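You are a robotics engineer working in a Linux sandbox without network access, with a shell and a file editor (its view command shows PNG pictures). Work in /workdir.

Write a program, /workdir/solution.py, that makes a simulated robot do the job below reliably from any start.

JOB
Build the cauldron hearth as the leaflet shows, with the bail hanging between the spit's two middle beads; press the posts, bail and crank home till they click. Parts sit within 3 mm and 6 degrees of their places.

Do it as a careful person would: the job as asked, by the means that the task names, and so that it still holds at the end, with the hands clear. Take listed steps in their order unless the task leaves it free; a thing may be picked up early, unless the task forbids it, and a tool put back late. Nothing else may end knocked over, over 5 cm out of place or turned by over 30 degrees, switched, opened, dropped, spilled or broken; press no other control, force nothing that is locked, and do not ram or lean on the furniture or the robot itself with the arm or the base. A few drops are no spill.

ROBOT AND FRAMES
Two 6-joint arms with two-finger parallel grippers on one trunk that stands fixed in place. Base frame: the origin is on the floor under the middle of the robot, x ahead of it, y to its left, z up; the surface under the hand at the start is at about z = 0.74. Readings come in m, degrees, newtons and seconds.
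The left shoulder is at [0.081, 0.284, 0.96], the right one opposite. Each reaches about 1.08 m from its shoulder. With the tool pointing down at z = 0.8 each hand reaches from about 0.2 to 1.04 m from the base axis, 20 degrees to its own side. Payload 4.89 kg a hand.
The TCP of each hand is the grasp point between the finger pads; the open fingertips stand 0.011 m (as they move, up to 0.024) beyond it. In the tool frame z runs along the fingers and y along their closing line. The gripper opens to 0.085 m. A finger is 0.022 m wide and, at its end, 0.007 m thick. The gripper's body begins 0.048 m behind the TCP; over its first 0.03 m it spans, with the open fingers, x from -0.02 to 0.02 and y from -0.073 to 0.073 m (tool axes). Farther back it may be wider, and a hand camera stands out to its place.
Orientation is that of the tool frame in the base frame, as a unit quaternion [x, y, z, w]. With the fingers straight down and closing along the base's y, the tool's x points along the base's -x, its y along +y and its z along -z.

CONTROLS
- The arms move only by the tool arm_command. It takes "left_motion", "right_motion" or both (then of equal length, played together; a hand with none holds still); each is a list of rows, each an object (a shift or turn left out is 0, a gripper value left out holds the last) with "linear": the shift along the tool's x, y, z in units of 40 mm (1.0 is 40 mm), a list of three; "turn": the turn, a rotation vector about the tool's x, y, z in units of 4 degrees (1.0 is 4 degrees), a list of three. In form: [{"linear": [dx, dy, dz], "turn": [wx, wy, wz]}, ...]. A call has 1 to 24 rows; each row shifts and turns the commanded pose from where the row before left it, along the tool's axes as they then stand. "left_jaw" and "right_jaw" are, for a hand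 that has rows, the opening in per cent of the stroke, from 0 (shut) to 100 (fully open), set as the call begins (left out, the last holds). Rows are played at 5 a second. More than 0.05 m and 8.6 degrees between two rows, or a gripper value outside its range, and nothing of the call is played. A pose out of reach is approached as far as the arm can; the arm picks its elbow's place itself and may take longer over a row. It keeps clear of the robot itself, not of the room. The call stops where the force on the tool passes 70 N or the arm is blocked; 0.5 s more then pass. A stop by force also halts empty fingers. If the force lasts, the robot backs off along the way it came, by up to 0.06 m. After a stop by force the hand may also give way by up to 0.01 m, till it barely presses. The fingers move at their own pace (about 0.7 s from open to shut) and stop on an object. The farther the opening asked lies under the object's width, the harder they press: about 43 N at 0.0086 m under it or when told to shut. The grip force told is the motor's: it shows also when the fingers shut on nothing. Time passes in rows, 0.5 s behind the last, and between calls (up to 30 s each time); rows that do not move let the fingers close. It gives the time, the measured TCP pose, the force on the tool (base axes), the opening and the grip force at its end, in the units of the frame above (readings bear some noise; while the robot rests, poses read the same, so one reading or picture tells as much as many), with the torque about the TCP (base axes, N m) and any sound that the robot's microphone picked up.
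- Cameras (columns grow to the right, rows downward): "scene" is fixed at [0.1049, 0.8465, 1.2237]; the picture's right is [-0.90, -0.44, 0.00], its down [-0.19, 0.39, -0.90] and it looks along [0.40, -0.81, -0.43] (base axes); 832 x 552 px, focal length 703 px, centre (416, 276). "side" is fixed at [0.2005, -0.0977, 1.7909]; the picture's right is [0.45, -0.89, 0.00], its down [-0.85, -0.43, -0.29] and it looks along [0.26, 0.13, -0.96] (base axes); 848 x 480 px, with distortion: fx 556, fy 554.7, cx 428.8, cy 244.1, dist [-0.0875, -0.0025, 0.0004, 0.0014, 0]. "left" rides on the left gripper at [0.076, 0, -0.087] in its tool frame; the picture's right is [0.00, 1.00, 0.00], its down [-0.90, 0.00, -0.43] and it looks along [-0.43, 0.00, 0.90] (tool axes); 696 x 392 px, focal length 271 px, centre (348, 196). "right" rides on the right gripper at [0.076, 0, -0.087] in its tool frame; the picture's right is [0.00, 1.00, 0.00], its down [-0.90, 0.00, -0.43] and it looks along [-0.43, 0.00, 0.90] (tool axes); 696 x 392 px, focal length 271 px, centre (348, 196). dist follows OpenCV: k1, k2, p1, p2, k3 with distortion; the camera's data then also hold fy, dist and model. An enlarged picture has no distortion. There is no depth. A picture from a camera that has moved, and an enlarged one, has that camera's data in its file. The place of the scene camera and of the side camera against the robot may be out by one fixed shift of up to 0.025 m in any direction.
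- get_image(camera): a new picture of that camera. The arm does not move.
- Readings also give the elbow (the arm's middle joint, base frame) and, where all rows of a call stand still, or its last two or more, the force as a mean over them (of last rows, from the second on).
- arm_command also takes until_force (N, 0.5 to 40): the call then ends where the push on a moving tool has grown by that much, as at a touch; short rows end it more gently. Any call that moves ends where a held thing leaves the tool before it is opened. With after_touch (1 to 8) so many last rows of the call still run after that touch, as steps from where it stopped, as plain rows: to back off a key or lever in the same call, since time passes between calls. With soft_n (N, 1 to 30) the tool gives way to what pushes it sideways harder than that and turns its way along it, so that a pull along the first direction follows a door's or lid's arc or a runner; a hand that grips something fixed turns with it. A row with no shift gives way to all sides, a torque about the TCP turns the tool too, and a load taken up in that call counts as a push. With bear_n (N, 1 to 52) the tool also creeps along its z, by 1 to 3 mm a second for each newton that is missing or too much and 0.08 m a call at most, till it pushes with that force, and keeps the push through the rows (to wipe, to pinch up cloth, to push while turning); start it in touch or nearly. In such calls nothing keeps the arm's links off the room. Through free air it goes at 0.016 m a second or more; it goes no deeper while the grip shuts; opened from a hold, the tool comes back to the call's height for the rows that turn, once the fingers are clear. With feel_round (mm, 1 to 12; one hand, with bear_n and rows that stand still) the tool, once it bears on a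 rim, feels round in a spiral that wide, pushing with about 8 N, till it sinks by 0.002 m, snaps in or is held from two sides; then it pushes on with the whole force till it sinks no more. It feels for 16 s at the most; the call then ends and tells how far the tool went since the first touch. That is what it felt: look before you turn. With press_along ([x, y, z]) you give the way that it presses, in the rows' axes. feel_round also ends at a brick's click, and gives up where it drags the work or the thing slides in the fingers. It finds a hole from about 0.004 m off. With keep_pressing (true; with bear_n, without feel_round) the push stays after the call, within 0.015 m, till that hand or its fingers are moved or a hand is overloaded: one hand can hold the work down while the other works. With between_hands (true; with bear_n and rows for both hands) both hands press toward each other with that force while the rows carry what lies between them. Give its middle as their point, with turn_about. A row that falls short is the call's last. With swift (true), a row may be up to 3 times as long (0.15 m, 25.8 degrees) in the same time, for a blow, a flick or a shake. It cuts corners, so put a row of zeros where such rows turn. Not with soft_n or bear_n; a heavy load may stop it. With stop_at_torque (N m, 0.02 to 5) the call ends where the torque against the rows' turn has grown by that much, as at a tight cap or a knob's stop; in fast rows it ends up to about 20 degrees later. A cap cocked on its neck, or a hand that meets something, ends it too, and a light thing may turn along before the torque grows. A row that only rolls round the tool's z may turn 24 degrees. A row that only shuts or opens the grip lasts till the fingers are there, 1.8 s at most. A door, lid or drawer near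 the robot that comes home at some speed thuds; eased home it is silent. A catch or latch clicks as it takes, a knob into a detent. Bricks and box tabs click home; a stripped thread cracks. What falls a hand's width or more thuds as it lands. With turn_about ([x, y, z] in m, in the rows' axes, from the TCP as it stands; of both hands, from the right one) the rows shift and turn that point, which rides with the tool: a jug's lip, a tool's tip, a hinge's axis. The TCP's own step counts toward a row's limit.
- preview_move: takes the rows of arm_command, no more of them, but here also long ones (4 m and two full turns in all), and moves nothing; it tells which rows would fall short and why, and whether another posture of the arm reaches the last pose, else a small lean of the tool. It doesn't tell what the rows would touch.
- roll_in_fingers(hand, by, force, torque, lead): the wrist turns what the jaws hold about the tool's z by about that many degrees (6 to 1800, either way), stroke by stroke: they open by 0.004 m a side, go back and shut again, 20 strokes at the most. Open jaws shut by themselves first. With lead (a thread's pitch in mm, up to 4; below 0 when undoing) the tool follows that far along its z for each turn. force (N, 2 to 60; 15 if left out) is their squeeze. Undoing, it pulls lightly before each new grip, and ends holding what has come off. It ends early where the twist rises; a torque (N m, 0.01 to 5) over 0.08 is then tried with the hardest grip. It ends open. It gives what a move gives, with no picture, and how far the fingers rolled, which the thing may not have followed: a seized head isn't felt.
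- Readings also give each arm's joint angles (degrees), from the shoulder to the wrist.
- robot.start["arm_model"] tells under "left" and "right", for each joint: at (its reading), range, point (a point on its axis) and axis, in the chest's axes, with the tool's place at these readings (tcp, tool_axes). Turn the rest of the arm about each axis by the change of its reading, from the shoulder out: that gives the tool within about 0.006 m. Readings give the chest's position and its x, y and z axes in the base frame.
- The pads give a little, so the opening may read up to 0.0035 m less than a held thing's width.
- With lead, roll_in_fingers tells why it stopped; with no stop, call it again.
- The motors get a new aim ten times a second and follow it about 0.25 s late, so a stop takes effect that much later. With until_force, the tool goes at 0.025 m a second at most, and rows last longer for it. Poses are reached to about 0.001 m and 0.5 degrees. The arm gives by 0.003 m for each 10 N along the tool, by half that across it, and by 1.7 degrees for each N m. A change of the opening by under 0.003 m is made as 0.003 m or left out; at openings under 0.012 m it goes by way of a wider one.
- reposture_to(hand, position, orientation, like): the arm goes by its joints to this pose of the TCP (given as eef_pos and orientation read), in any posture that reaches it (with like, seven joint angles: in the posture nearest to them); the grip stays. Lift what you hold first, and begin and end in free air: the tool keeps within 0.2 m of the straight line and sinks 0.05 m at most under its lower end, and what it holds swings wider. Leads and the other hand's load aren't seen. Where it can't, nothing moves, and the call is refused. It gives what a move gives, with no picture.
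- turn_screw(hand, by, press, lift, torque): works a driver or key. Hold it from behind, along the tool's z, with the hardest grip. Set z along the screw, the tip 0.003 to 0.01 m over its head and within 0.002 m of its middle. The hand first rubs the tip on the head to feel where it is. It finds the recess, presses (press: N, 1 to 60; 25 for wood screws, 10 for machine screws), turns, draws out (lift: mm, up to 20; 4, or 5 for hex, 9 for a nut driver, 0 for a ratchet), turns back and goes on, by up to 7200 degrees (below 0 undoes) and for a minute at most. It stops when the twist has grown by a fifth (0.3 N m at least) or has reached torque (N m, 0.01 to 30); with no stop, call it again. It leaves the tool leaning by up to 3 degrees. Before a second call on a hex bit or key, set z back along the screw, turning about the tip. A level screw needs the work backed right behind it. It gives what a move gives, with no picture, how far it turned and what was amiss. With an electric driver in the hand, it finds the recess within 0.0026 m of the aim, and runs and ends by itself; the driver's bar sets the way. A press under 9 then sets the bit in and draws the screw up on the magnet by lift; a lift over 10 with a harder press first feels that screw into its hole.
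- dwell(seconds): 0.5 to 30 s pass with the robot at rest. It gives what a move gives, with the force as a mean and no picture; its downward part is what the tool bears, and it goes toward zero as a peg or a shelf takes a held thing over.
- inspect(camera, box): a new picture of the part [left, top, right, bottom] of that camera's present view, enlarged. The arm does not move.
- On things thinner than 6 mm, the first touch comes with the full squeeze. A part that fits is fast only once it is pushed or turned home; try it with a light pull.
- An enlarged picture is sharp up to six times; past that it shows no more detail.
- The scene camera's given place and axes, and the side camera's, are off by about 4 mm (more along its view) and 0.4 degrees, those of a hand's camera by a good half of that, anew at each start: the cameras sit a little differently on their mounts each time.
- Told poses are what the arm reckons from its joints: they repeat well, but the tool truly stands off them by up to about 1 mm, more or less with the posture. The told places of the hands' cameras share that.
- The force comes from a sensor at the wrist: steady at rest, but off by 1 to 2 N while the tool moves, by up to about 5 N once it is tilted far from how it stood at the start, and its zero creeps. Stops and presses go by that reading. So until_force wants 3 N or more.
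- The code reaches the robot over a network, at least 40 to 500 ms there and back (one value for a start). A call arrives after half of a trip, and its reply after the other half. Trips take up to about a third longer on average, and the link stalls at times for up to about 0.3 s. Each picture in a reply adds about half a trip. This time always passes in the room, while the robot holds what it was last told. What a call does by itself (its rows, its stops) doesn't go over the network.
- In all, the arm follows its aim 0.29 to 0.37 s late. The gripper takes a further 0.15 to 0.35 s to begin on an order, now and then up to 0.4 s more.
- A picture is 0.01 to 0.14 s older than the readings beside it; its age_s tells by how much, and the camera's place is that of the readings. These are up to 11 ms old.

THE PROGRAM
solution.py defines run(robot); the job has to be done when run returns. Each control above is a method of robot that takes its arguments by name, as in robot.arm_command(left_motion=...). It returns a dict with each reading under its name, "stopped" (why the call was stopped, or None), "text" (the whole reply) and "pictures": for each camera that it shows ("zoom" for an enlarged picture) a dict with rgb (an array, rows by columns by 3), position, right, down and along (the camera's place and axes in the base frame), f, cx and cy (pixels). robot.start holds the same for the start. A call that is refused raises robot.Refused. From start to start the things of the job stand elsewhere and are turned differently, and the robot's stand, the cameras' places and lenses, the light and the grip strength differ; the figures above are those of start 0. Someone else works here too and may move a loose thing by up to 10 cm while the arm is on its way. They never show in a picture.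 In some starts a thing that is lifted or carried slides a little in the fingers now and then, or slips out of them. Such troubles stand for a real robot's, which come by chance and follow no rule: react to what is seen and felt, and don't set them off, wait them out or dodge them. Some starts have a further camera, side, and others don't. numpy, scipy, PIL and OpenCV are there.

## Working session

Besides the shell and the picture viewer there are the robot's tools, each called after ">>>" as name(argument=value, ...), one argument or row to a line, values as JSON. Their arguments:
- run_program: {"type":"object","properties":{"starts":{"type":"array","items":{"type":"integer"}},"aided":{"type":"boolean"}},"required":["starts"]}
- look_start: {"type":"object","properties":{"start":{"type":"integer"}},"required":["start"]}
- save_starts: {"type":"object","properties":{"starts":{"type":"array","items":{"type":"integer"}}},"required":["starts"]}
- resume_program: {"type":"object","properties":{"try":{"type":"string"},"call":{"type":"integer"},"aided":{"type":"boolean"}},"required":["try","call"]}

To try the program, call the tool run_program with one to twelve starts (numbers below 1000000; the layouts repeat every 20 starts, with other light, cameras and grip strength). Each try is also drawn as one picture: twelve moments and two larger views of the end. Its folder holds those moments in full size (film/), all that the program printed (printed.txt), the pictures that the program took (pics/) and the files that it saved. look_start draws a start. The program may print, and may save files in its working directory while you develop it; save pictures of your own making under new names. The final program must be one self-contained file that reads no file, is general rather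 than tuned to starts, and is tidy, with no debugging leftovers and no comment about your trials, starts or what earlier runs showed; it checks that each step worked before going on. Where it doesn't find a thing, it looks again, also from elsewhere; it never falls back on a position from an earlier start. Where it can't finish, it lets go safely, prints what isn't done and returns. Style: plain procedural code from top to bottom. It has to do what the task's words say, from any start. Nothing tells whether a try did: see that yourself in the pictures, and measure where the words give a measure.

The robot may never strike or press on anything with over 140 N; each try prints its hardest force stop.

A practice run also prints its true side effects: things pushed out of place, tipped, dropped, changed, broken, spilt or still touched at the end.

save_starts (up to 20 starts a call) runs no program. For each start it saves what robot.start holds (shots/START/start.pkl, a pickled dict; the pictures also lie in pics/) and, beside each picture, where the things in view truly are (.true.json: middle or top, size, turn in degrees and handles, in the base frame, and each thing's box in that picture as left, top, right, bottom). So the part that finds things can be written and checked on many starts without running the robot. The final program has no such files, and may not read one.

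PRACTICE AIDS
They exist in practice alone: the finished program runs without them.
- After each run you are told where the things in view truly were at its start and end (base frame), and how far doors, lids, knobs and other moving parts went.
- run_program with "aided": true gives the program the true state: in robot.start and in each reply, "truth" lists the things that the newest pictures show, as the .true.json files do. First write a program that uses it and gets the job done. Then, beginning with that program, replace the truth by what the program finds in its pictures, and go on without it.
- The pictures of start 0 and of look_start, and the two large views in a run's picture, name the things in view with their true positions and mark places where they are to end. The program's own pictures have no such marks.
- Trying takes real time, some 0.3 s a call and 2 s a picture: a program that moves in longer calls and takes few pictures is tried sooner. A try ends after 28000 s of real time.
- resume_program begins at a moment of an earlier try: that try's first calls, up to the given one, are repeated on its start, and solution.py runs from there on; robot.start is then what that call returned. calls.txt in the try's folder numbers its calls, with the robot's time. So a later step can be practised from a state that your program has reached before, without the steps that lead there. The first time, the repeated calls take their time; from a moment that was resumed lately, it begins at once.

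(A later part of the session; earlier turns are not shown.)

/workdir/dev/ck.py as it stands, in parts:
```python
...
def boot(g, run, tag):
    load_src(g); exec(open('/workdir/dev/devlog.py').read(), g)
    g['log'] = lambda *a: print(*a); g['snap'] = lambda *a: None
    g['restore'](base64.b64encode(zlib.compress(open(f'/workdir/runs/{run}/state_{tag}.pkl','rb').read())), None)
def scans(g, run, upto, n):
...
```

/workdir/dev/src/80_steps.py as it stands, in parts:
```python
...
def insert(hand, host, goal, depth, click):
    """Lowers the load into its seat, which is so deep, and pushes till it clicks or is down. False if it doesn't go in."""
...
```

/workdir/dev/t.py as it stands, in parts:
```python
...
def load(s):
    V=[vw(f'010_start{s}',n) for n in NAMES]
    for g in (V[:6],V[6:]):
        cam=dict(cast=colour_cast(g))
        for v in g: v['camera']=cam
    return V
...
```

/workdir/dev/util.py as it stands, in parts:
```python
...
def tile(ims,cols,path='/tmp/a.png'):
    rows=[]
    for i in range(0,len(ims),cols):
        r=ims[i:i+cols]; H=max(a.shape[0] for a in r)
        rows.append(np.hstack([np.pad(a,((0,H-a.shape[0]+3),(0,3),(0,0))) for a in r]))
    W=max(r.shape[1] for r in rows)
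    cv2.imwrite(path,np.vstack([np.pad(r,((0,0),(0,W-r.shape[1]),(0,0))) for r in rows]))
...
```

```bash
cd /workdir/dev; cat src/85_spit.py src/90_main.py; cat devlog.py; cat eD.py
```

```text
# ---------------------------------------------------------------- the spit and what goes on it

AXLE = frame([0, 0, 0.13165], -Y, Z)
TIP = 108 * MM
HUBS = {'big gear': (14.5, 10.8, 8), 'little gear': (14.5, 10.4, 8), 'crank': (11, 14, 5)}


def named(name):
    return next(thing for thing in THINGS if thing['name'] == name)


def stand():
    """The base with its posts."""
    return [ROOM['base']] + [thing for thing in THINGS if thing['name'] == 'post']


def threading(hand, cauldron, pose):
    """The spit's pose in the cauldron's frame once it is through the bail, if the cauldron is at this pose. Or None."""
    boxes, around = hand_boxes(hand['width'], 0), obstacles(carried(hand) + family(cauldron))
    load, ways = apply(hand['grip'], KINDS['spit']['cloud']), []
    for side in (1, -1):
        goal = frame([0, 0, 0.0735], side * Y, Z)
        tools = [pose @ goal @ at(0, 0, z) @ inv(hand['grip']) for z in range(0, 106, 15)]
        if min(min(clearance(T, boxes, around, load)) for T in tools) > 5 * MM:
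            joints = [joints_for(hand, T) for T in tools]
            if all(j is not None for j in joints):
                ways.append((abs(joints[0][5] - hand['joints'][5]), side, goal))
    return min(ways)[2] if ways else None


def hook(hand, cauldron):
    """Puts the held spit through the bail and lifts the cauldron with it."""
    hosts = family(cauldron)
    if threading(hand, cauldron, cauldron['pose']) is None:
        places = [P for P in free_places(cauldron, Z, 0) if threading(hand, cauldron, P) is not None]
        if not places:
            raise Trouble('there is no room to put the spit through the bail')
        put_down(take(cauldron, places, [other(hand)]), places)
        park(other(hand))
    goal = threading(hand, cauldron, cauldron['pose'])
    if goal is None:
        raise Trouble('the cauldron does not stand handy for the spit')
    travel(hand, at(0, 0, 35) @ cauldron['pose'] @ goal @ inv(hand['grip']))
    T = measure(hand, hosts, cloud_of(cauldron)) @ goal
    outside = T @ at(0, 0, 100) @ inv(hand['grip'])
    travel(hand, outside)
    try:
        carry(hand, line(hand, T @ inv(hand['grip']), 0.008))
        T = measure(hand, hosts, cloud_of(cauldron)) @ goal @ inv(hand['grip'])
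        settle(hand, T)
        carry(hand, line(hand, at(0, 0, 15.6) @ T, 0.002))
        cauldron['on'] = hand['load']
        carry(hand, line(hand, at(0, 0, 22) @ T, 0.002))
        seen = measure(hand, hosts, cloud_of(cauldron))
        if abs((inv(hand['pose'] @ hand['grip']) @ seen @ at(0, 0, 93))[2, 3]) > 3.5 * MM:
            raise Trouble('the bail does not hang between the middle beads')
    except Trouble:
        sweep(hand, line(hand, raised(hand['aim'], outside[2, 3]), 0.003))
        sweep(hand, line(hand, outside, 0.008))
        move_thing(cauldron, laid(cauldron['kind'], cauldron['pose']))
        cauldron['on'] = None
        raise
    carry(hand, line(hand, at(0, 0, 40) @ T, 0.003))


def hang(spit, cauldron):
    """Lays the spit in the forks with the cauldron on it, and sees that both sit right."""
    base = ROOM['base']
    hand = take(spit, [base['pose'] @ AXLE], list(HANDS.values()))
    if not cauldron['on']:
        hook(hand, cauldron)
    T = line_up(hand, stand(), AXLE, 0.016 * Z)
    touch(hand, at(0, 0, 0.5) @ T, 3, MM)
    log('down', tw(T, hand['pose']), DEV['text'])
    let_go(hand, base, base['pose'] @ AXLE, 0.045 * Z)
    hanging = [base['pose'] @ at(0, 0, 42.5) @ spin for spin in alike('cauldron')]
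    move_thing(cauldron, min(hanging, key=lambda P: length(twist_between(P, cauldron['pose']))))
    for thing in (cauldron, spit):
        error = misplacement(hand, thing, stand())
        if error is None:
            thing['on'] = None
        if error is None or length(error[:3]) > 3 * MM or thing is cauldron and length(error[3:]) > np.radians(6):
            raise Trouble(f'the {thing["name"]} is not in its place')


def push_along(hand, T, click):
    """Pushes the load along the spit till the tool is at T or it clicks, while the other hand holds the spit in place.

    Gives how far it went.
    """
    holder, spit = other(hand), named('spit')['pose']
    out = spit[:3, 2]
    behind = frame(apply(spit, [0, 0, -0.03]), 0.84 * out - Z, -out) @ shift(0, 0, 7 * MM - fingertip(3 * MM))
    travel(holder, at(0, 0, 40) @ behind, loosened(0))
    if not touch(holder, behind, 6, 4 * MM):
        set_jaw(holder, 0)
    if abs(holder['width'] - 3.3 * MM) > 1.5 * MM:
        raise Trouble('the spit cannot be held')
    move_both(hand, hand['aim'], holder['aim'])
    start, stay, rest = hand['pose'], holder['pose'], hand['force']
    way = -out * np.sign(short_of(hand, T, out))
    STATE['clicked'] = False
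    for _ in range(40):
        error, drift = (T - hand['pose'])[:3, 3], (stay - holder['pose'])[:3, 3]
        gap, force = (error - drift) @ way, (rest - hand['force']) @ way
        log('  push', round(gap / MM, 1), np.round((error - (error @ out) * out) / MM, 1), np.round(drift / MM, 1), round(force, 1), STATE['clicked'])
        if gap < 0.4 * MM or force > 52 or click and STATE['clicked']:
            break
        step = 0.6 * (error - (error @ out) * out) + min(gap, 2 * MM) * way
        move_both(hand, shift(step) @ hand['aim'], shift(0.6 * drift) @ holder['aim'])
    move_both(hand, shift((hand['pose'] - hand['aim'])[:3, 3]) @ hand['aim'], stay)
    hand['load']['home'] = STATE['clicked'] or force > 52
    set_jaw(holder, loosened(0))
    sweep(holder, line(holder, at(0, 0, 40) @ holder['aim']))
    park(holder)
    return abs(short_of(hand, start, out))


def start_on(hand, thing, goal, click):
    """Brings a part to the tip of the spit, threads it and pushes it on."""
    base, spit = ROOM['base'], named('spit')
    hosts = stand() + [spit] + [part for part in THINGS if part['on'] is spit and part['name'] in HUBS]
    axle, out, way = inv(base['pose']) @ spit['pose'], spit['pose'][:3, 2], TIP - goal[2, 3]
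    goals = [axle @ goal @ turn(Z, a) for a in (range(-45, 46, 15) if click else range(0, 360, 15))]
    take(thing, [base['pose'] @ goal for goal in goals], [hand])
    goal = goals[choose(hand, [base['pose'] @ goal for goal in goals])]
    T = line_up(hand, hosts, goal, (way + 2 * MM) * out)
    outside = hand['aim']
    carry(hand, line(hand, shift((way - 6 * MM) * out) @ T, MM))
    thing.update(on=spit, home=False)
    short = (inv(measure(hand, hosts, round_about(thing['pose'])) @ goal) @ hand['pose'] @ hand['grip'])[2, 3]
    log('threaded', round((way - short) / MM, 1))
    if short > way - 3 * MM or push_along(hand, shift(-(short + 4 * MM * click) * out) @ hand['pose'], click) < 1.5 * MM:
        sweep(hand, line(hand, shift(0.01 * out) @ outside, 2 * MM))
        thing['on'] = None
        raise Trouble(f'the {thing["name"]} does not go onto the spit')
    let_go(hand, spit, base['pose'] @ goal, 0.04 * (-hand['aim'][:3, 2] if click else out))


def grip_hub(hand, thing):
    """Grips a part that is on the spit by its hub: a gear from above, the crank along its arm."""
    (along, width, depth), pose = np.multiply(HUBS[thing['name']], MM), thing['pose']
    ways = [(pose @ turn(Z, a))[:3, 0] for a in (0, 20, -20)] if thing['name'] == 'crank' else [-Z]
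    tools = [frame(apply(pose, [0, 0, along]), way, side * pose[:3, 2]) @ shift(0, 0, depth - fingertip(width))
             for way in ways for side in (1, -1)]
    k = best_of(hand, [(T, -0.045 * T[:3, 2]) for T in tools], hand_boxes(width, 8 * MM), obstacles([thing, named('spit')]))[1]
    if k is None:
        raise Trouble(f'the hub of the {thing["name"]} is out of reach')
    travel(hand, tools[k] @ at(0, 0, -45), width + 8 * MM)
    if not touch(hand, tools[k], 5, 4 * MM):
        set_jaw(hand, 0)
    log('hub', hand['width'], hand['force'])
    if abs(hand['width'] - width) > 2 * MM:
        raise Trouble(f'the hub of the {thing["name"]} cannot be gripped')
    hand.update(load=thing, grip=inv(tools[k]) @ pose, gripping=hand['width'], origin=(thing['kind'], pose))


def look_down(hand):
    """Goes above the spit's long end and finds the base, and how far the spit has shifted along the forks."""
    base, spit = ROOM['base'], named('spit')
    travel(hand, at(0, 0, 65) @ base['pose'] @ shift(apply(AXLE, [0, 0, 0.085])) @ DOWN, 0.07)
    move_thing(spit, base['pose'] @ AXLE)
    error = misplacement(hand, spit, stand())
    if error is None or length(error[:3]) > 4 * MM:
        raise Trouble('the spit does not lie in the forks')
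    move_thing(spit, spit['pose'] @ shift(0, 0, error[:3] @ spit['pose'][:3, 2]))


def slide_on(name, seat, click=False):
    """Pushes a part onto the spit, to so many mm from its middle. One that clicks is the crank: its arm is to hang down."""
    hand, spit, thing = HANDS['right'], named('spit'), named(name)
    goal = at(0, 0, seat) @ turn(Z, 180)
    if not thing['on']:
        start_on(hand, thing, goal, click)
    changes = [turn(Z, a) for a in range(20, 360, 20)] if click else [at(0, 0, z) for z in (-5, 5, 10, 15, 20, 25)]
    for _ in range(5):
        look_down(hand)
        error = misplacement(hand, thing, [spit], changes)
        if error is None:
            thing['on'] = None
            raise Trouble(f'the {name} is not on the spit')
        seen = inv(spit['pose'] @ goal) @ nudged(thing['pose'], error)
        short, roll, out = seen[2, 3], heading(seen[:3, 0]) * click, spit['pose'][:3, 2]
        thing['pose'] = spit['pose'] @ goal @ shift(0, 0, short) @ turn(Z, roll)
        home = thing['home'] and short < 2.5 * MM if click else -2.5 * MM < short < 1.3 * MM
        log('ON SPIT', name, round(short / MM, 1), round(roll, 1), home)
        if home and abs(roll) < 3:
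            return
        grip_hub(hand, thing)
        if not home:
            push_along(hand, shift(-(short + 4 * MM * click) * out) @ hand['pose'], click)
        sweep(hand, [spit['pose'] @ turn(Z, -a) @ inv(spit['pose']) @ hand['aim']
                     for a in np.linspace(0, roll, int(abs(roll) / 4) + 2)])
        let_go(hand, spit, spit['pose'] @ goal, -0.04 * hand['aim'][:3, 2])
    raise Trouble(f'the {name} does not come to its place on the spit')


# ---------------------------------------------------------------- the job

TRIES = 6


def get_clear(hand, keep):
    """Takes a hand out of the way. What it still holds is kept or else put down on the mat."""
    play(hand, [hand['aim']])
    thing = hand['load']
    if thing and hand['width'] < 0.5 * hand['gripping']:
        for part in family(thing):
            part['on'] = None if part['name'] in (thing['name'], 'cauldron') else part['on']
        thing['kind'], hand['load'] = hand['origin'][0], None
        move_thing(thing, hand['origin'][1])
    elif thing and thing['on']:
        hand['load'] = None
    if not hand['load']:
        set_jaw(hand, min(STROKE, loosened(hand['width'])))
    if hand['pose'][2, 3] < HIGH - 0.04:
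        sweep(hand, line(hand, shift(0.04 * (Z if hand['load'] else way_out(hand['aim']))) @ hand['aim'], 0.008))
    if hand['load'] and not keep:
        check_load(hand)
        set_aside(hand)
    park(hand)


def attempt(step, *details):
    """Does a step. After a mishap it clears the hands, looks where everything is and tries again."""
    mishap = None
    for tries in range(TRIES):
        try:
            if mishap:
                print(f'Trying again, as {mishap}.')
                for hand in HANDS.values():
                    get_clear(hand, tries < 3 and (isinstance(mishap, Moved) or len(carried(hand)) > 1))
                look_round()
            return step(*details)
        except Trouble as trouble:
            log('TROUBLE', trouble, [l.split(', in ')[1] for l in traceback.format_exc().split('\n') if ', in ' in l and 'File' in l])
            mishap = trouble
    raise mishap


def leaflet():
    """The steps in the leaflet's order: what each is called, the function that does it and its arguments."""
    base, cauldron = ROOM['base'], named('cauldron')
    seats = [('light', base, at(0, 0, -5), 5)]
    seats += [('stone', base, at(*peg), 7) for peg in PEGS['stone']]
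    seats += [('headstone', base, at(48, -72) @ turn(Z, 90), 9.5)]
    seats += [(name, base, at(*peg), 7) for name in ('broom', 'pumpkin') for peg in PEGS[name]]
    seats += [('post', base, at(0, y), 9.5, True) for y in (72, -72)]
    seats += [('plug', cauldron, at(0, 0, 11.5) @ turn(Z, 30), 35.5), ('bail', cauldron, at(0, 0, 31.5), 6.5, True)]
    places = [('big gear', 76), ('little gear', 87), ('crank', 98, True)]
    return ([(seat[0], fit_in, *seat) for seat in seats] + [('spit with the cauldron', hang, named('spit'), cauldron)]
            + [(place[0], slide_on, *place) for place in places])


def run(robot):
    robot = Counted(robot)  # DEV
    connect(robot)
    steps = [('the whole hearth',)]
    try:
        survey()
        steps = leaflet()
        checkpoint('survey')
        while steps:
            log('STEP', steps[0][0])
            attempt(*steps[0][1:])
            steps.pop(0)
            checkpoint(f's{18 - len(steps)}')
        print('The hearth is built.')
    except Trouble as trouble:
        print(f'Stopped, as {trouble}. Not done: {", ".join(step[0] for step in steps)}.')
    for hand in HANDS.values() if 'leaflet' in ROOM and 'base' in ROOM else ():
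        try:
            get_clear(hand, False)
        except Trouble as trouble:
            print(f'The {hand["name"]} hand is not clear, as {trouble}.')

import pickle, time, traceback
np.set_printoptions(precision=3, suppress=True, linewidth=220)
DEV = dict(raw=True, n=0, t0=time.time(), file=None, time=0)
def log(*a):
    if DEV['file'] is None: DEV['file'] = open('log.txt', 'w')
    print(f'[{DEV["time"]:.0f}s c{DEV.get("calls", 0)}]', *a, file=DEV['file'], flush=True)
def text(reply):
    known = ('left_', 'right_', 'chest', 'time_s', 'left joints', 'right joints')
    return ' / '.join(l for l in reply['text'].split('\n') if not l.startswith(known)).replace("the force on the tool changed by as much as was asked; the commanded pose now lies on the row's line, as far along as the tool got", 'touch')
def keep(name, view, **extra):
    pickle.dump(dict(view, lab=None, camera=dict(cast=view['camera'].get('cast'), correction=view['camera']['correction']), **extra), open(name + '.pkl', 'wb'))
    return view
def snap(name, views, bodies):
    ims = []
    if not views: return
    for view in views:
        im = (255 * (view['rgb'][..., ::-1] / 255.) ** 0.75).astype(np.uint8).copy()
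        for k, b in enumerate(bodies):
            loc, _ = outline(view, b['form'], b['pose'], [(o['form'], o['pose']) for o in bodies if o is not b], count=300)
            for u, v in project(view, apply(b['pose'], loc))[0]:
                cv2.circle(im, (int(round(u)), int(round(v))), 1, [(255, 0, 0), (255, 0, 255), (0, 160, 0), (255, 255, 0)][k % 4], -1)
        if im.shape[0] != 392: im = cv2.resize(im, None, fx=392 / im.shape[0], fy=392 / im.shape[0], interpolation=cv2.INTER_AREA)
        ims.append(im)
    DEV['n'] += 1
    tag = f'{DEV["n"]:03d}_{name.replace(" ", "")}'
    cv2.imwrite(tag + '.jpg', np.hstack(ims), [cv2.IMWRITE_JPEG_QUALITY, 88])
    if DEV.get('raw'):
        pickle.dump(dict(views=[dict(v, lab=None, camera=dict(cast=v['camera'].get('cast'))) for v in views], poses=[b['pose'] for b in bodies],
                         hands={n: {k: h[k] for k in ('pose', 'width')} for n, h in HANDS.items()}), open(tag + '.pkl', 'wb'))
class Counted:
    def __init__(self, robot): self.r, self.start, self.Refused = robot, robot.start, robot.Refused
    def __getattr__(self, name):
        def call(**kw):
            reply = getattr(self.r, name)(**kw)
            DEV['text'] = text(reply) if name == 'arm_command' else ''
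            DEV['grip'] = (reply.get('left_gripper_force'), reply.get('right_gripper_force'))
            DEV['calls'] = DEV.get('calls', 0) + 1; DEV['time'] = reply.get('time_s', DEV['time'])
            if reply.get('stopped') and 'changed by as much' not in reply['stopped']: log('   STOP', text(reply))
            elif name == 'arm_command' and ('heard' in reply['text'] or 'sound' in reply['text'] or 'click' in reply['text'] or 'thud' in reply['text']): log('   SOUND', text(reply), [k for k in reply if not k.startswith(('left', 'right', 'chest'))])
            return reply
        return call
def tw(A, B): return np.round(twist_between(A, B) * np.array([1e3] * 3 + [57.3] * 3), 1)
def checkpoint(tag):
    cams = {n: dict(c, first=dict(c['first'], camera=None, lab=None, rgb=c['first']['rgb'].shape)) for n, c in CAMERAS.items()}
    room = dict(ROOM, holders=[np.float32(h) for h in ROOM['holders']])
    with open(f'state_{tag}.pkl', 'wb') as f:
        p = pickle.Pickler(f); p.persistent_id = lambda o: next((n for n, e in all_kinds().items() if e is o), None) if type(o) is dict else None
        p.dump(dict(calls=DEV.get('calls', 0), ROOM=room, THINGS=THINGS, HANDS=HANDS, CAMERAS=cams, clicked=STATE.get('clicked')))
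    log('CHECKPOINT', tag)
def restore(blob, robot):
    import base64, zlib
    import io
    u = pickle.Unpickler(io.BytesIO(zlib.decompress(base64.b64decode(blob)))); u.persistent_load = lambda n: all_kinds()[n]
    s = u.load(); STATE['clicked'] = s['clicked']
    STATE['robot'] = robot
    ROOM.update(s['ROOM']); THINGS.extend(s['THINGS']); HANDS.update(s['HANDS']); CAMERAS.update(s['CAMERAS'])
    for c in CAMERAS.values(): c['first'].update(rgb=np.zeros(c['first']['rgb'], np.uint8), camera=c)
    DEV['calls'] = s['calls']
def all_kinds(): return dict(KINDS, **{n + '_bare': e['bare'] for n, e in KINDS.items() if 'bare' in e})

# drop test: every part is let go once on its way
_travel, CHANCE = travel, np.random.default_rng()
def travel(hand, T, opening=None):
    import sys
    thing = hand['load']
    key = 'dropped%d' % len(carried(hand))
    if thing and not thing.get(key) and sys._getframe(1).f_code.co_name in ('line_up', 'hook') and (not DROPS or thing['name'] in DROPS):
        thing[key] = True
        if thing['name'] != 'stone' or sum('dropped1' in t for t in THINGS if t['name'] == 'stone') % 2:
            poses = route(hand, T, hand['width'], (0.045, 0.03, 0.012)[min(2, len(carried(hand)))])
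            if poses:
                k = int(CHANCE.integers(len(poses)))
                if k: play(hand, poses[:k])
                play(hand, (poses[k:] + poses[-1:] * 3)[:3], hand['width'] + 0.008)
                P = poses[min(k + 1, len(poses) - 1)] @ hand['grip']
                log('DROP', thing['name'], k, len(poses), 'at', apply(inv(ROOM['base']['pose']), P[:3, 3]), 'tilt', round(angle(P[:3, 2], Z)))
                play(hand, [hand['aim']] * 2); set_jaw(hand, 0)
                DEV['shot'] = thing['name']
                raise Trouble('dropped on purpose')
    return _travel(hand, T, opening)
_look_round = look_round
def look_round():
    if DEV.get('shot'):
        snap('dropped_' + DEV.pop('shot'), [look('scene', apply(ROOM['mat']['pose'], [[-0.26, -0.33, 0], [-0.26, 0.33, 0], [0.05, 0.3, 0], [0.05, -0.3, 0.15]]), 0)], [])
    return _look_round()
def run(robot):
    robot = Counted(robot); connect(robot); survey(); checkpoint('survey')
    for k, step in enumerate(leaflet()):
        log('STEP', step[0])
        try:
            attempt(*step[1:])
        except Trouble as trouble:
            log('FAILED', step[0], trouble); print('FAILED', step[0], trouble)
            checkpoint(f'f{k + 1}')
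            for hand in HANDS.values():
                try: get_clear(hand, False)
                except Trouble: pass
            if k >= 10: break
            for t in lost() or [nearest_loose(step[0], ROOM['base']['pose'][:3, 3])]: t['on'] = ROOM['mat']
        checkpoint(f's{k + 1}')
    for hand in HANDS.values(): get_clear(hand, False)
```

```bash
cd /workdir; cat /tmp/q.py; python3 - <<'E'
import json,glob,os
fs=sorted(glob.glob('/workdir/runs/026_start11/pics/*_zoom.json'), key=lambda f:int(os.path.basename(f).split('_')[0]))
for f in fs:
    n=int(os.path.basename(f).split('_')[0])
    if 720<n<=764:
        p=json.load(open(f)); print(n, [round(v,3) for v in p['position']], round(p['f']), p['cx'], p['cy'])
print(len(fs), fs[-1])
E
cat dev/util.py | head -40
```

```text
import sys,time; sys.path.insert(0,'/workdir/dev')
from ck import *
items=[]
run,tag,upto,name=sys.argv[1],sys.argv[2],int(sys.argv[3]),sys.argv[4]
boot(globals(),run,tag); views=scans(globals(),run,upto,24)
for v in views: v['screens']=solids_of([ROOM['leaflet']])
t=(lost() or [named(name)])[0]; t['pose']=NOWHERE; e=t['kind']; t0=time.time()
P=leaning_peaks(e,views,cKDTree(cloud_of(*THINGS))); t1=time.time()
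R=sorted([(*examine_leaning(e,T,views),s) for s,T in P],key=lambda r:-r[0])
print(name,len(P),round(t1-t0),round(time.time()-t1))
for s,T,c in R[:6]: print(round(s,2),round(c,2),round(colour_share(e,T,views),2),apply(T,e['middle']),T[:3,2].round(2))
show(globals(),views,[(e,R[0][1])],f'/tmp/s_{name}.png',*((200,1.5) if name=='post' else (100,3)))
722 [0.584, -0.339, 1.208] 437 348.0 315.8
724 [0.414, -0.341, 1.206] 437 348.0 315.8
726 [0.245, -0.34, 1.207] 437 348.0 315.8
728 [0.244, -0.1, 1.207] 437 348.0 315.8
730 [0.414, -0.099, 1.207] 437 348.0 315.8
732 [0.584, -0.1, 1.206] 437 348.0 315.8
739 [0.626, 0.379, 1.208] 437 348.0 315.8
741 [0.455, 0.381, 1.207] 437 348.0 315.8
743 [0.285, 0.38, 1.207] 437 348.0 315.8
746 [0.284, 0.14, 1.207] 437 348.0 315.8
748 [0.455, 0.141, 1.207] 437 348.0 315.8
750 [0.625, 0.14, 1.208] 437 348.0 315.8
753 [0.624, -0.379, 1.207] 437 348.0 315.8
755 [0.454, -0.381, 1.206] 437 348.0 315.8
757 [0.284, -0.38, 1.207] 437 348.0 315.8
759 [0.284, -0.139, 1.207] 437 348.0 315.8
761 [0.455, -0.14, 1.206] 437 348.0 315.8
763 [0.625, -0.14, 1.207] 437 348.0 315.8
533 /workdir/runs/026_start11/pics/1693_zoom.json
import pickle, glob, os, sys, json
import numpy as np, cv2
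np.set_printoptions(precision=4,suppress=True,linewidth=170)
def load_src(g, upto='99'):
    for f in sorted(glob.glob('/workdir/dev/src/*.py')):
        if os.path.basename(f)[:2] <= upto:
            exec(compile(open(f).read(), f, 'exec'), g)
def pk(run,n): return pickle.load(open(f'/workdir/runs/{run}/{n}.pkl','rb'))
def rectify(view, T, xr, yr, px=0.2, grid=5, gamma=0.8):
    """picture of plane z=0 of T; x to the right, y up; ranges in mm"""
    xs=np.arange(xr[0],xr[1],px); ys=np.arange(yr[1],yr[0],-px)
    P=np.stack(list(np.meshgrid(xs,ys))+[np.zeros((len(ys),len(xs)))],-1)*1e-3
    M=np.linalg.inv(view['pose'])@T
    C=P@M[:3,:3].T+M[:3,3]
    uv=(C[...,:2]/C[...,2:]*view['f']+view['centre']).astype(np.float32)
    im=cv2.remap(view['rgb'],uv[...,0],uv[...,1],cv2.INTER_CUBIC)[...,::-1]
    im=(255*(im/255.)**gamma).astype(np.uint8)
    ov=im.copy()
    for x in np.arange(np.ceil(xr[0]/grid)*grid,xr[1],grid):
        u=int(round((x-xr[0])/px)); cv2.line(ov,(u,0),(u,im.shape[0]),(255,0,0),1)
    for y in np.arange(np.ceil(yr[0]/grid)*grid,yr[1],grid):
        v=int(round((yr[1]-y)/px)); cv2.line(ov,(0,v),(im.shape[1],v),(255,0,0),1)
    im=cv2.addWeighted(im,0.75,ov,0.25,0)
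    for x in np.arange(np.ceil(xr[0]/grid/2)*grid*2,xr[1],2*grid):
        cv2.putText(im,f'{x:g}',(int((x-xr[0])/px)+1,im.shape[0]-3),0,0.4,(255,0,0),1)
    for y in np.arange(np.ceil(yr[0]/grid/2)*grid*2,yr[1],2*grid):
        cv2.putText(im,f'{y:g}',(1,int((yr[1]-y)/px)-2),0,0.4,(255,0,0),1)
    return im
def tile(ims,cols,path='/tmp/a.png'):
    rows=[]
    for i in range(0,len(ims),cols):
        r=ims[i:i+cols]; H=max(a.shape[0] for a in r)
        rows.append(np.hstack([np.pad(a,((0,H-a.shape[0]+3),(0,3),(0,0))) for a in r]))
    W=max(r.shape[1] for r in rows)
    cv2.imwrite(path,np.vstack([np.pad(r,((0,0),(0,W-r.shape[1]),(0,0))) for r in rows]))
def overlay(g, view, bodies, scale=1, crop=False):
    im=(255*(view['rgb'][...,::-1]/255.)**0.8).astype(np.uint8)
    im=cv2.resize(im,None,fx=scale,fy=scale,interpolation=cv2.INTER_CUBIC)
    allp=[]
    for k,b in enumerate(bodies):
```

```bash
cd /workdir; export OMP_NUM_THREADS=1 OPENBLAS_NUM_THREADS=1; python3 /tmp/q.py 026_start11 f7 764 headstone 2>&1 | tail -8; ls runs/026_start11/pics | sed -n '400,404p'
```

```text
    P=leaning_peaks(e,views,cKDTree(cloud_of(*THINGS))); t1=time.time()
  File "/workdir/dev/src/45_find.py", line 171, in leaning_peaks
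    volume = np.dstack([agreement(views, images, grid[:, :, k]) for k in range(grid.shape[2])]) * (grid[..., 2] > ground(grid))
                        ~~~~~~~~~^^^^^^^^^^^^^^^^^^^^^^^^^^^^^^
  File "/workdir/dev/src/45_find.py", line 107, in agreement
    logs = np.log(seen[..., 0] + 0.1) * seen[..., 1]
                  ~~~~^^^^^^^^
IndexError: index 0 is out of bounds for axis 0 with size 0
1517_zoom.png
1519_zoom.json
1519_zoom.png
1521_zoom.json
1521_zoom.png
```

```bash
cd /workdir; export OMP_NUM_THREADS=1 OPENBLAS_NUM_THREADS=1; sed -i 's/^run,tag,upto/RUN,tag,upto/; s/boot(globals(),run,tag); views=scans(globals(),run,upto,24)/boot(globals(),RUN,tag); views=scans(globals(),RUN,upto,12)/' /tmp/q.py; cp /tmp/q.py dev/t12.py
(python3 dev/t12.py 026_start11 f7 764 headstone; python3 dev/t12.py 026_start11 f14 1626 bail) > /tmp/o1 2>&1 & (python3 dev/t12.py 026_start16 f11 1186 post;  python3 dev/t12.py 026_start16 f1 187 light) > /tmp/o2 2>&1; wait; tail -n 16 /tmp/o1 /tmp/o2
```

```text
==> /tmp/o1 <==
headstone 24 3 2
0.33 0.42 0.48 [ 0.625 -0.013  0.817] [-0.02  0.91 -0.41]
0.31 0.41 0.34 [ 0.633 -0.015  0.798] [-0.36  0.09  0.93]
0.19 0.4 0.53 [ 0.646 -0.018  0.787] [-0.61 -0.26  0.75]
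0.18 0.41 0.46 [ 0.641 -0.011  0.797] [-0.63  0.17  0.76]
0.16 0.42 0.49 [0.623 0.015 0.797] [ 0.03 -0.14  0.99]
0.15 0.37 0.4 [ 0.623 -0.033  0.801] [0.08 0.67 0.74]
bail 24 3 2
0.7 0.57 0.09 [ 0.731 -0.118  0.797] [-0.31  0.5   0.81]
0.65 0.61 0.08 [ 0.73  -0.106  0.798] [ 0.13 -0.95 -0.29]
0.65 0.55 0.08 [ 0.729 -0.113  0.803] [ 0.23  0.65 -0.72]
0.63 0.57 0.11 [ 0.734 -0.096  0.786] [ 0.3   0.5  -0.81]
0.61 0.58 0.08 [ 0.731 -0.097  0.794] [ 0.33  0.36 -0.87]
0.59 0.61 0.08 [ 0.732 -0.108  0.794] [-0.13  0.95  0.29]

==> /tmp/o2 <==
post 24 3 3
0.54 0.23 0.01 [ 0.209 -0.179  0.796] [0.03 0.96 0.29]
0.53 0.22 0.32 [ 0.204 -0.245  0.798] [-0.01 -1.   -0.09]
0.46 0.2 0.43 [ 0.202 -0.274  0.78 ] [-0.03 -0.95 -0.32]
0.45 0.27 0.01 [ 0.21  -0.202  0.803] [0.05 0.86 0.51]
0.45 0.31 0.24 [ 0.2   -0.187  0.763] [-0.01  0.99 -0.12]
0.45 0.27 0.21 [ 0.2   -0.17   0.762] [-0.    1.   -0.01]
light 24 3 3
0.28 0.46 0.54 [0.425 0.144 0.778] [ 0.22 -0.05  0.97]
0.27 0.47 0.54 [0.425 0.144 0.778] [ 0.22 -0.05  0.97]
0.27 0.44 0.54 [0.425 0.144 0.779] [ 0.22 -0.06  0.97]
0.27 0.42 0.53 [0.425 0.144 0.779] [ 0.22 -0.06  0.97]
0.27 0.5 0.55 [0.425 0.144 0.779] [ 0.22 -0.05  0.97]
0.27 0.43 0.55 [0.425 0.144 0.779] [ 0.22 -0.05  0.97]
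```

```bash
cd /tmp; python3 -c "
import cv2,numpy as np
ims=[cv2.imread(f'/tmp/s_{n}.png') for n in ('headstone','bail','post','light')]
cv2.imwrite('/tmp/a.png',np.vstack([cv2.resize(i,(1200,300)) for i in ims]))"; cd /workdir; grep -a -A14 -i "true\|end" runs/026_start11/printed.txt | head -20; ls runs/026_start11 | grep -v "pkl\|jpg"
```

```text
calls.txt
film
film.png
log.txt
pics
printed.txt
solution.py
```

View /tmp/a.png

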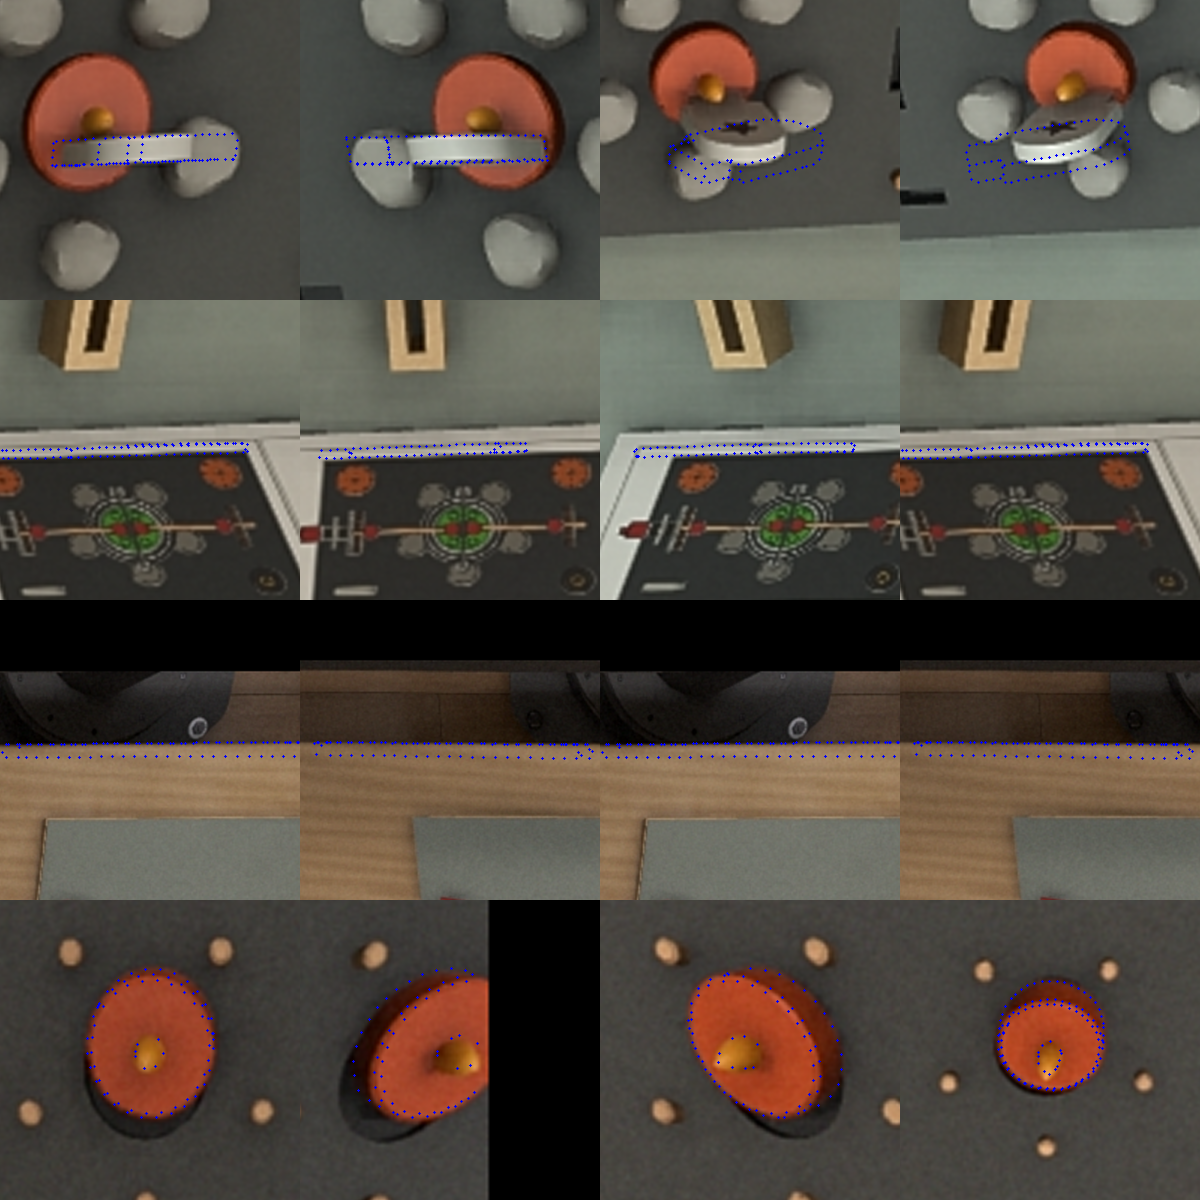

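```bash
cd /workdir; ls runs/026_start11/*dropped*.jpg runs/026_start16/*dropped*.jpg runs/026_start12/*dropped*.jpg | grep -i "bail\|post\|head\|broom"; grep -a "DROP\|FAILED" runs/026_start1*/log.txt | cut -c1-170 | sed 's/runs.026_//; s/.log.txt//' | grep -v "stone \|pumpkin" ; python3 - <<'E'
import sys; sys.path.insert(0,'/workdir/dev')
from ck import *
ims=[]
for R,tag,upto,name in (('026_start11','f14',1626,'cauldron'),('026_start16','f11',1186,'base')):
    g={}; boot(g,R,tag); V=scans(g,R,upto,12); t=g['ROOM']['base'] if name=='base' else g['named'](name); c=g['middle_of'](t)
    for v in g['best_views'](c,V):
        u=g['project'](v,c)[0]; z=3 if name!='base' else 1.4; M=np.array([[z,0,170-z*u[0]],[0,z,170-z*u[1]]],float)
        ims.append(cv2.warpAffine(v['rgb'][...,::-1].copy(),M,(340,340),flags=cv2.INTER_CUBIC))
tile(ims,4)
E
```

```text
runs/026_start11/036_dropped_headstone.jpg
runs/026_start11/038_dropped_broom.jpg
runs/026_start11/058_dropped_post.jpg
runs/026_start11/064_dropped_post.jpg
runs/026_start11/077_dropped_bail.jpg
runs/026_start12/034_dropped_headstone.jpg
runs/026_start12/036_dropped_broom.jpg
runs/026_start12/054_dropped_post.jpg
runs/026_start12/056_dropped_post.jpg
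runs/026_start12/072_dropped_bail.jpg
runs/026_start16/035_dropped_headstone.jpg
runs/026_start16/037_dropped_broom.jpg
runs/026_start16/051_dropped_post.jpg
start11:[144s c61] DROP light 11 15 at [-0.007  0.046  0.019] tilt 2
start11:[1487s c780] DROP broom 12 13 at [0.046 0.076 0.026] tilt 0
start11:[1987s c1039] DROP post 2 11 at [-0.008  0.191  0.029] tilt 0
start11:[2146s c1125] DROP post 0 5 at [ 0.049 -0.117  0.029] tilt 0
start11:[2377s c1242] DROP plug 5 9 at [-0.045 -0.212  0.044] tilt 0
start11:[2668s c1372] DROP bail 11 17 at [-0.028 -0.223  0.037] tilt 0
start11:[3132s c1626] FAILED bail not to be seen: bail
start12:[154s c68] DROP light 6 10 at [-0.017  0.043  0.021] tilt 0
start12:[1140s c577] DROP broom 10 13 at [0.046 0.076 0.042] tilt 0
start12:[1618s c826] DROP post 9 11 at [-0.     0.072  0.028] tilt 0
start12:[1737s c882] DROP post 5 12 at [ 0.044 -0.016  0.048] tilt 0
start12:[1963s c1001] DROP plug 1 11 at [-0.055 -0.3    0.027] tilt 0
start12:[2117s c1081] DROP bail 7 10 at [ 0.003 -0.166  0.039] tilt 0
start12:[2414s c1240] FAILED bail the bail is not where it was
start13:[146s c64] DROP light 9 13 at [0.004 0.057 0.027] tilt 0
start13:[1029s c536] DROP broom 2 13 at [0.047 0.21  0.059] tilt 0
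start13:[1587s c837] DROP post 3 11 at [-0.031  0.198  0.029] tilt 0
start13:[1739s c917] DROP post 6 7 at [-0.    -0.072  0.028] tilt 0
start13:[2206s c1177] FAILED post not to be seen: cauldron
start16:[155s c60] DROP light 13 15 at [0.    0.    0.019] tilt 0
start16:[463s c187] FAILED light the light is not where it was
start16:[1494s c660] DROP broom 3 13 at [0.026 0.191 0.059] tilt 0
start16:[1739s c760] FAILED broom the right hand has no free way
start16:[2086s c935] DROP post 2 5 at [0.017 0.086 0.029] tilt 0
start16:[2603s c1186] FAILED post not to be seen: post
```

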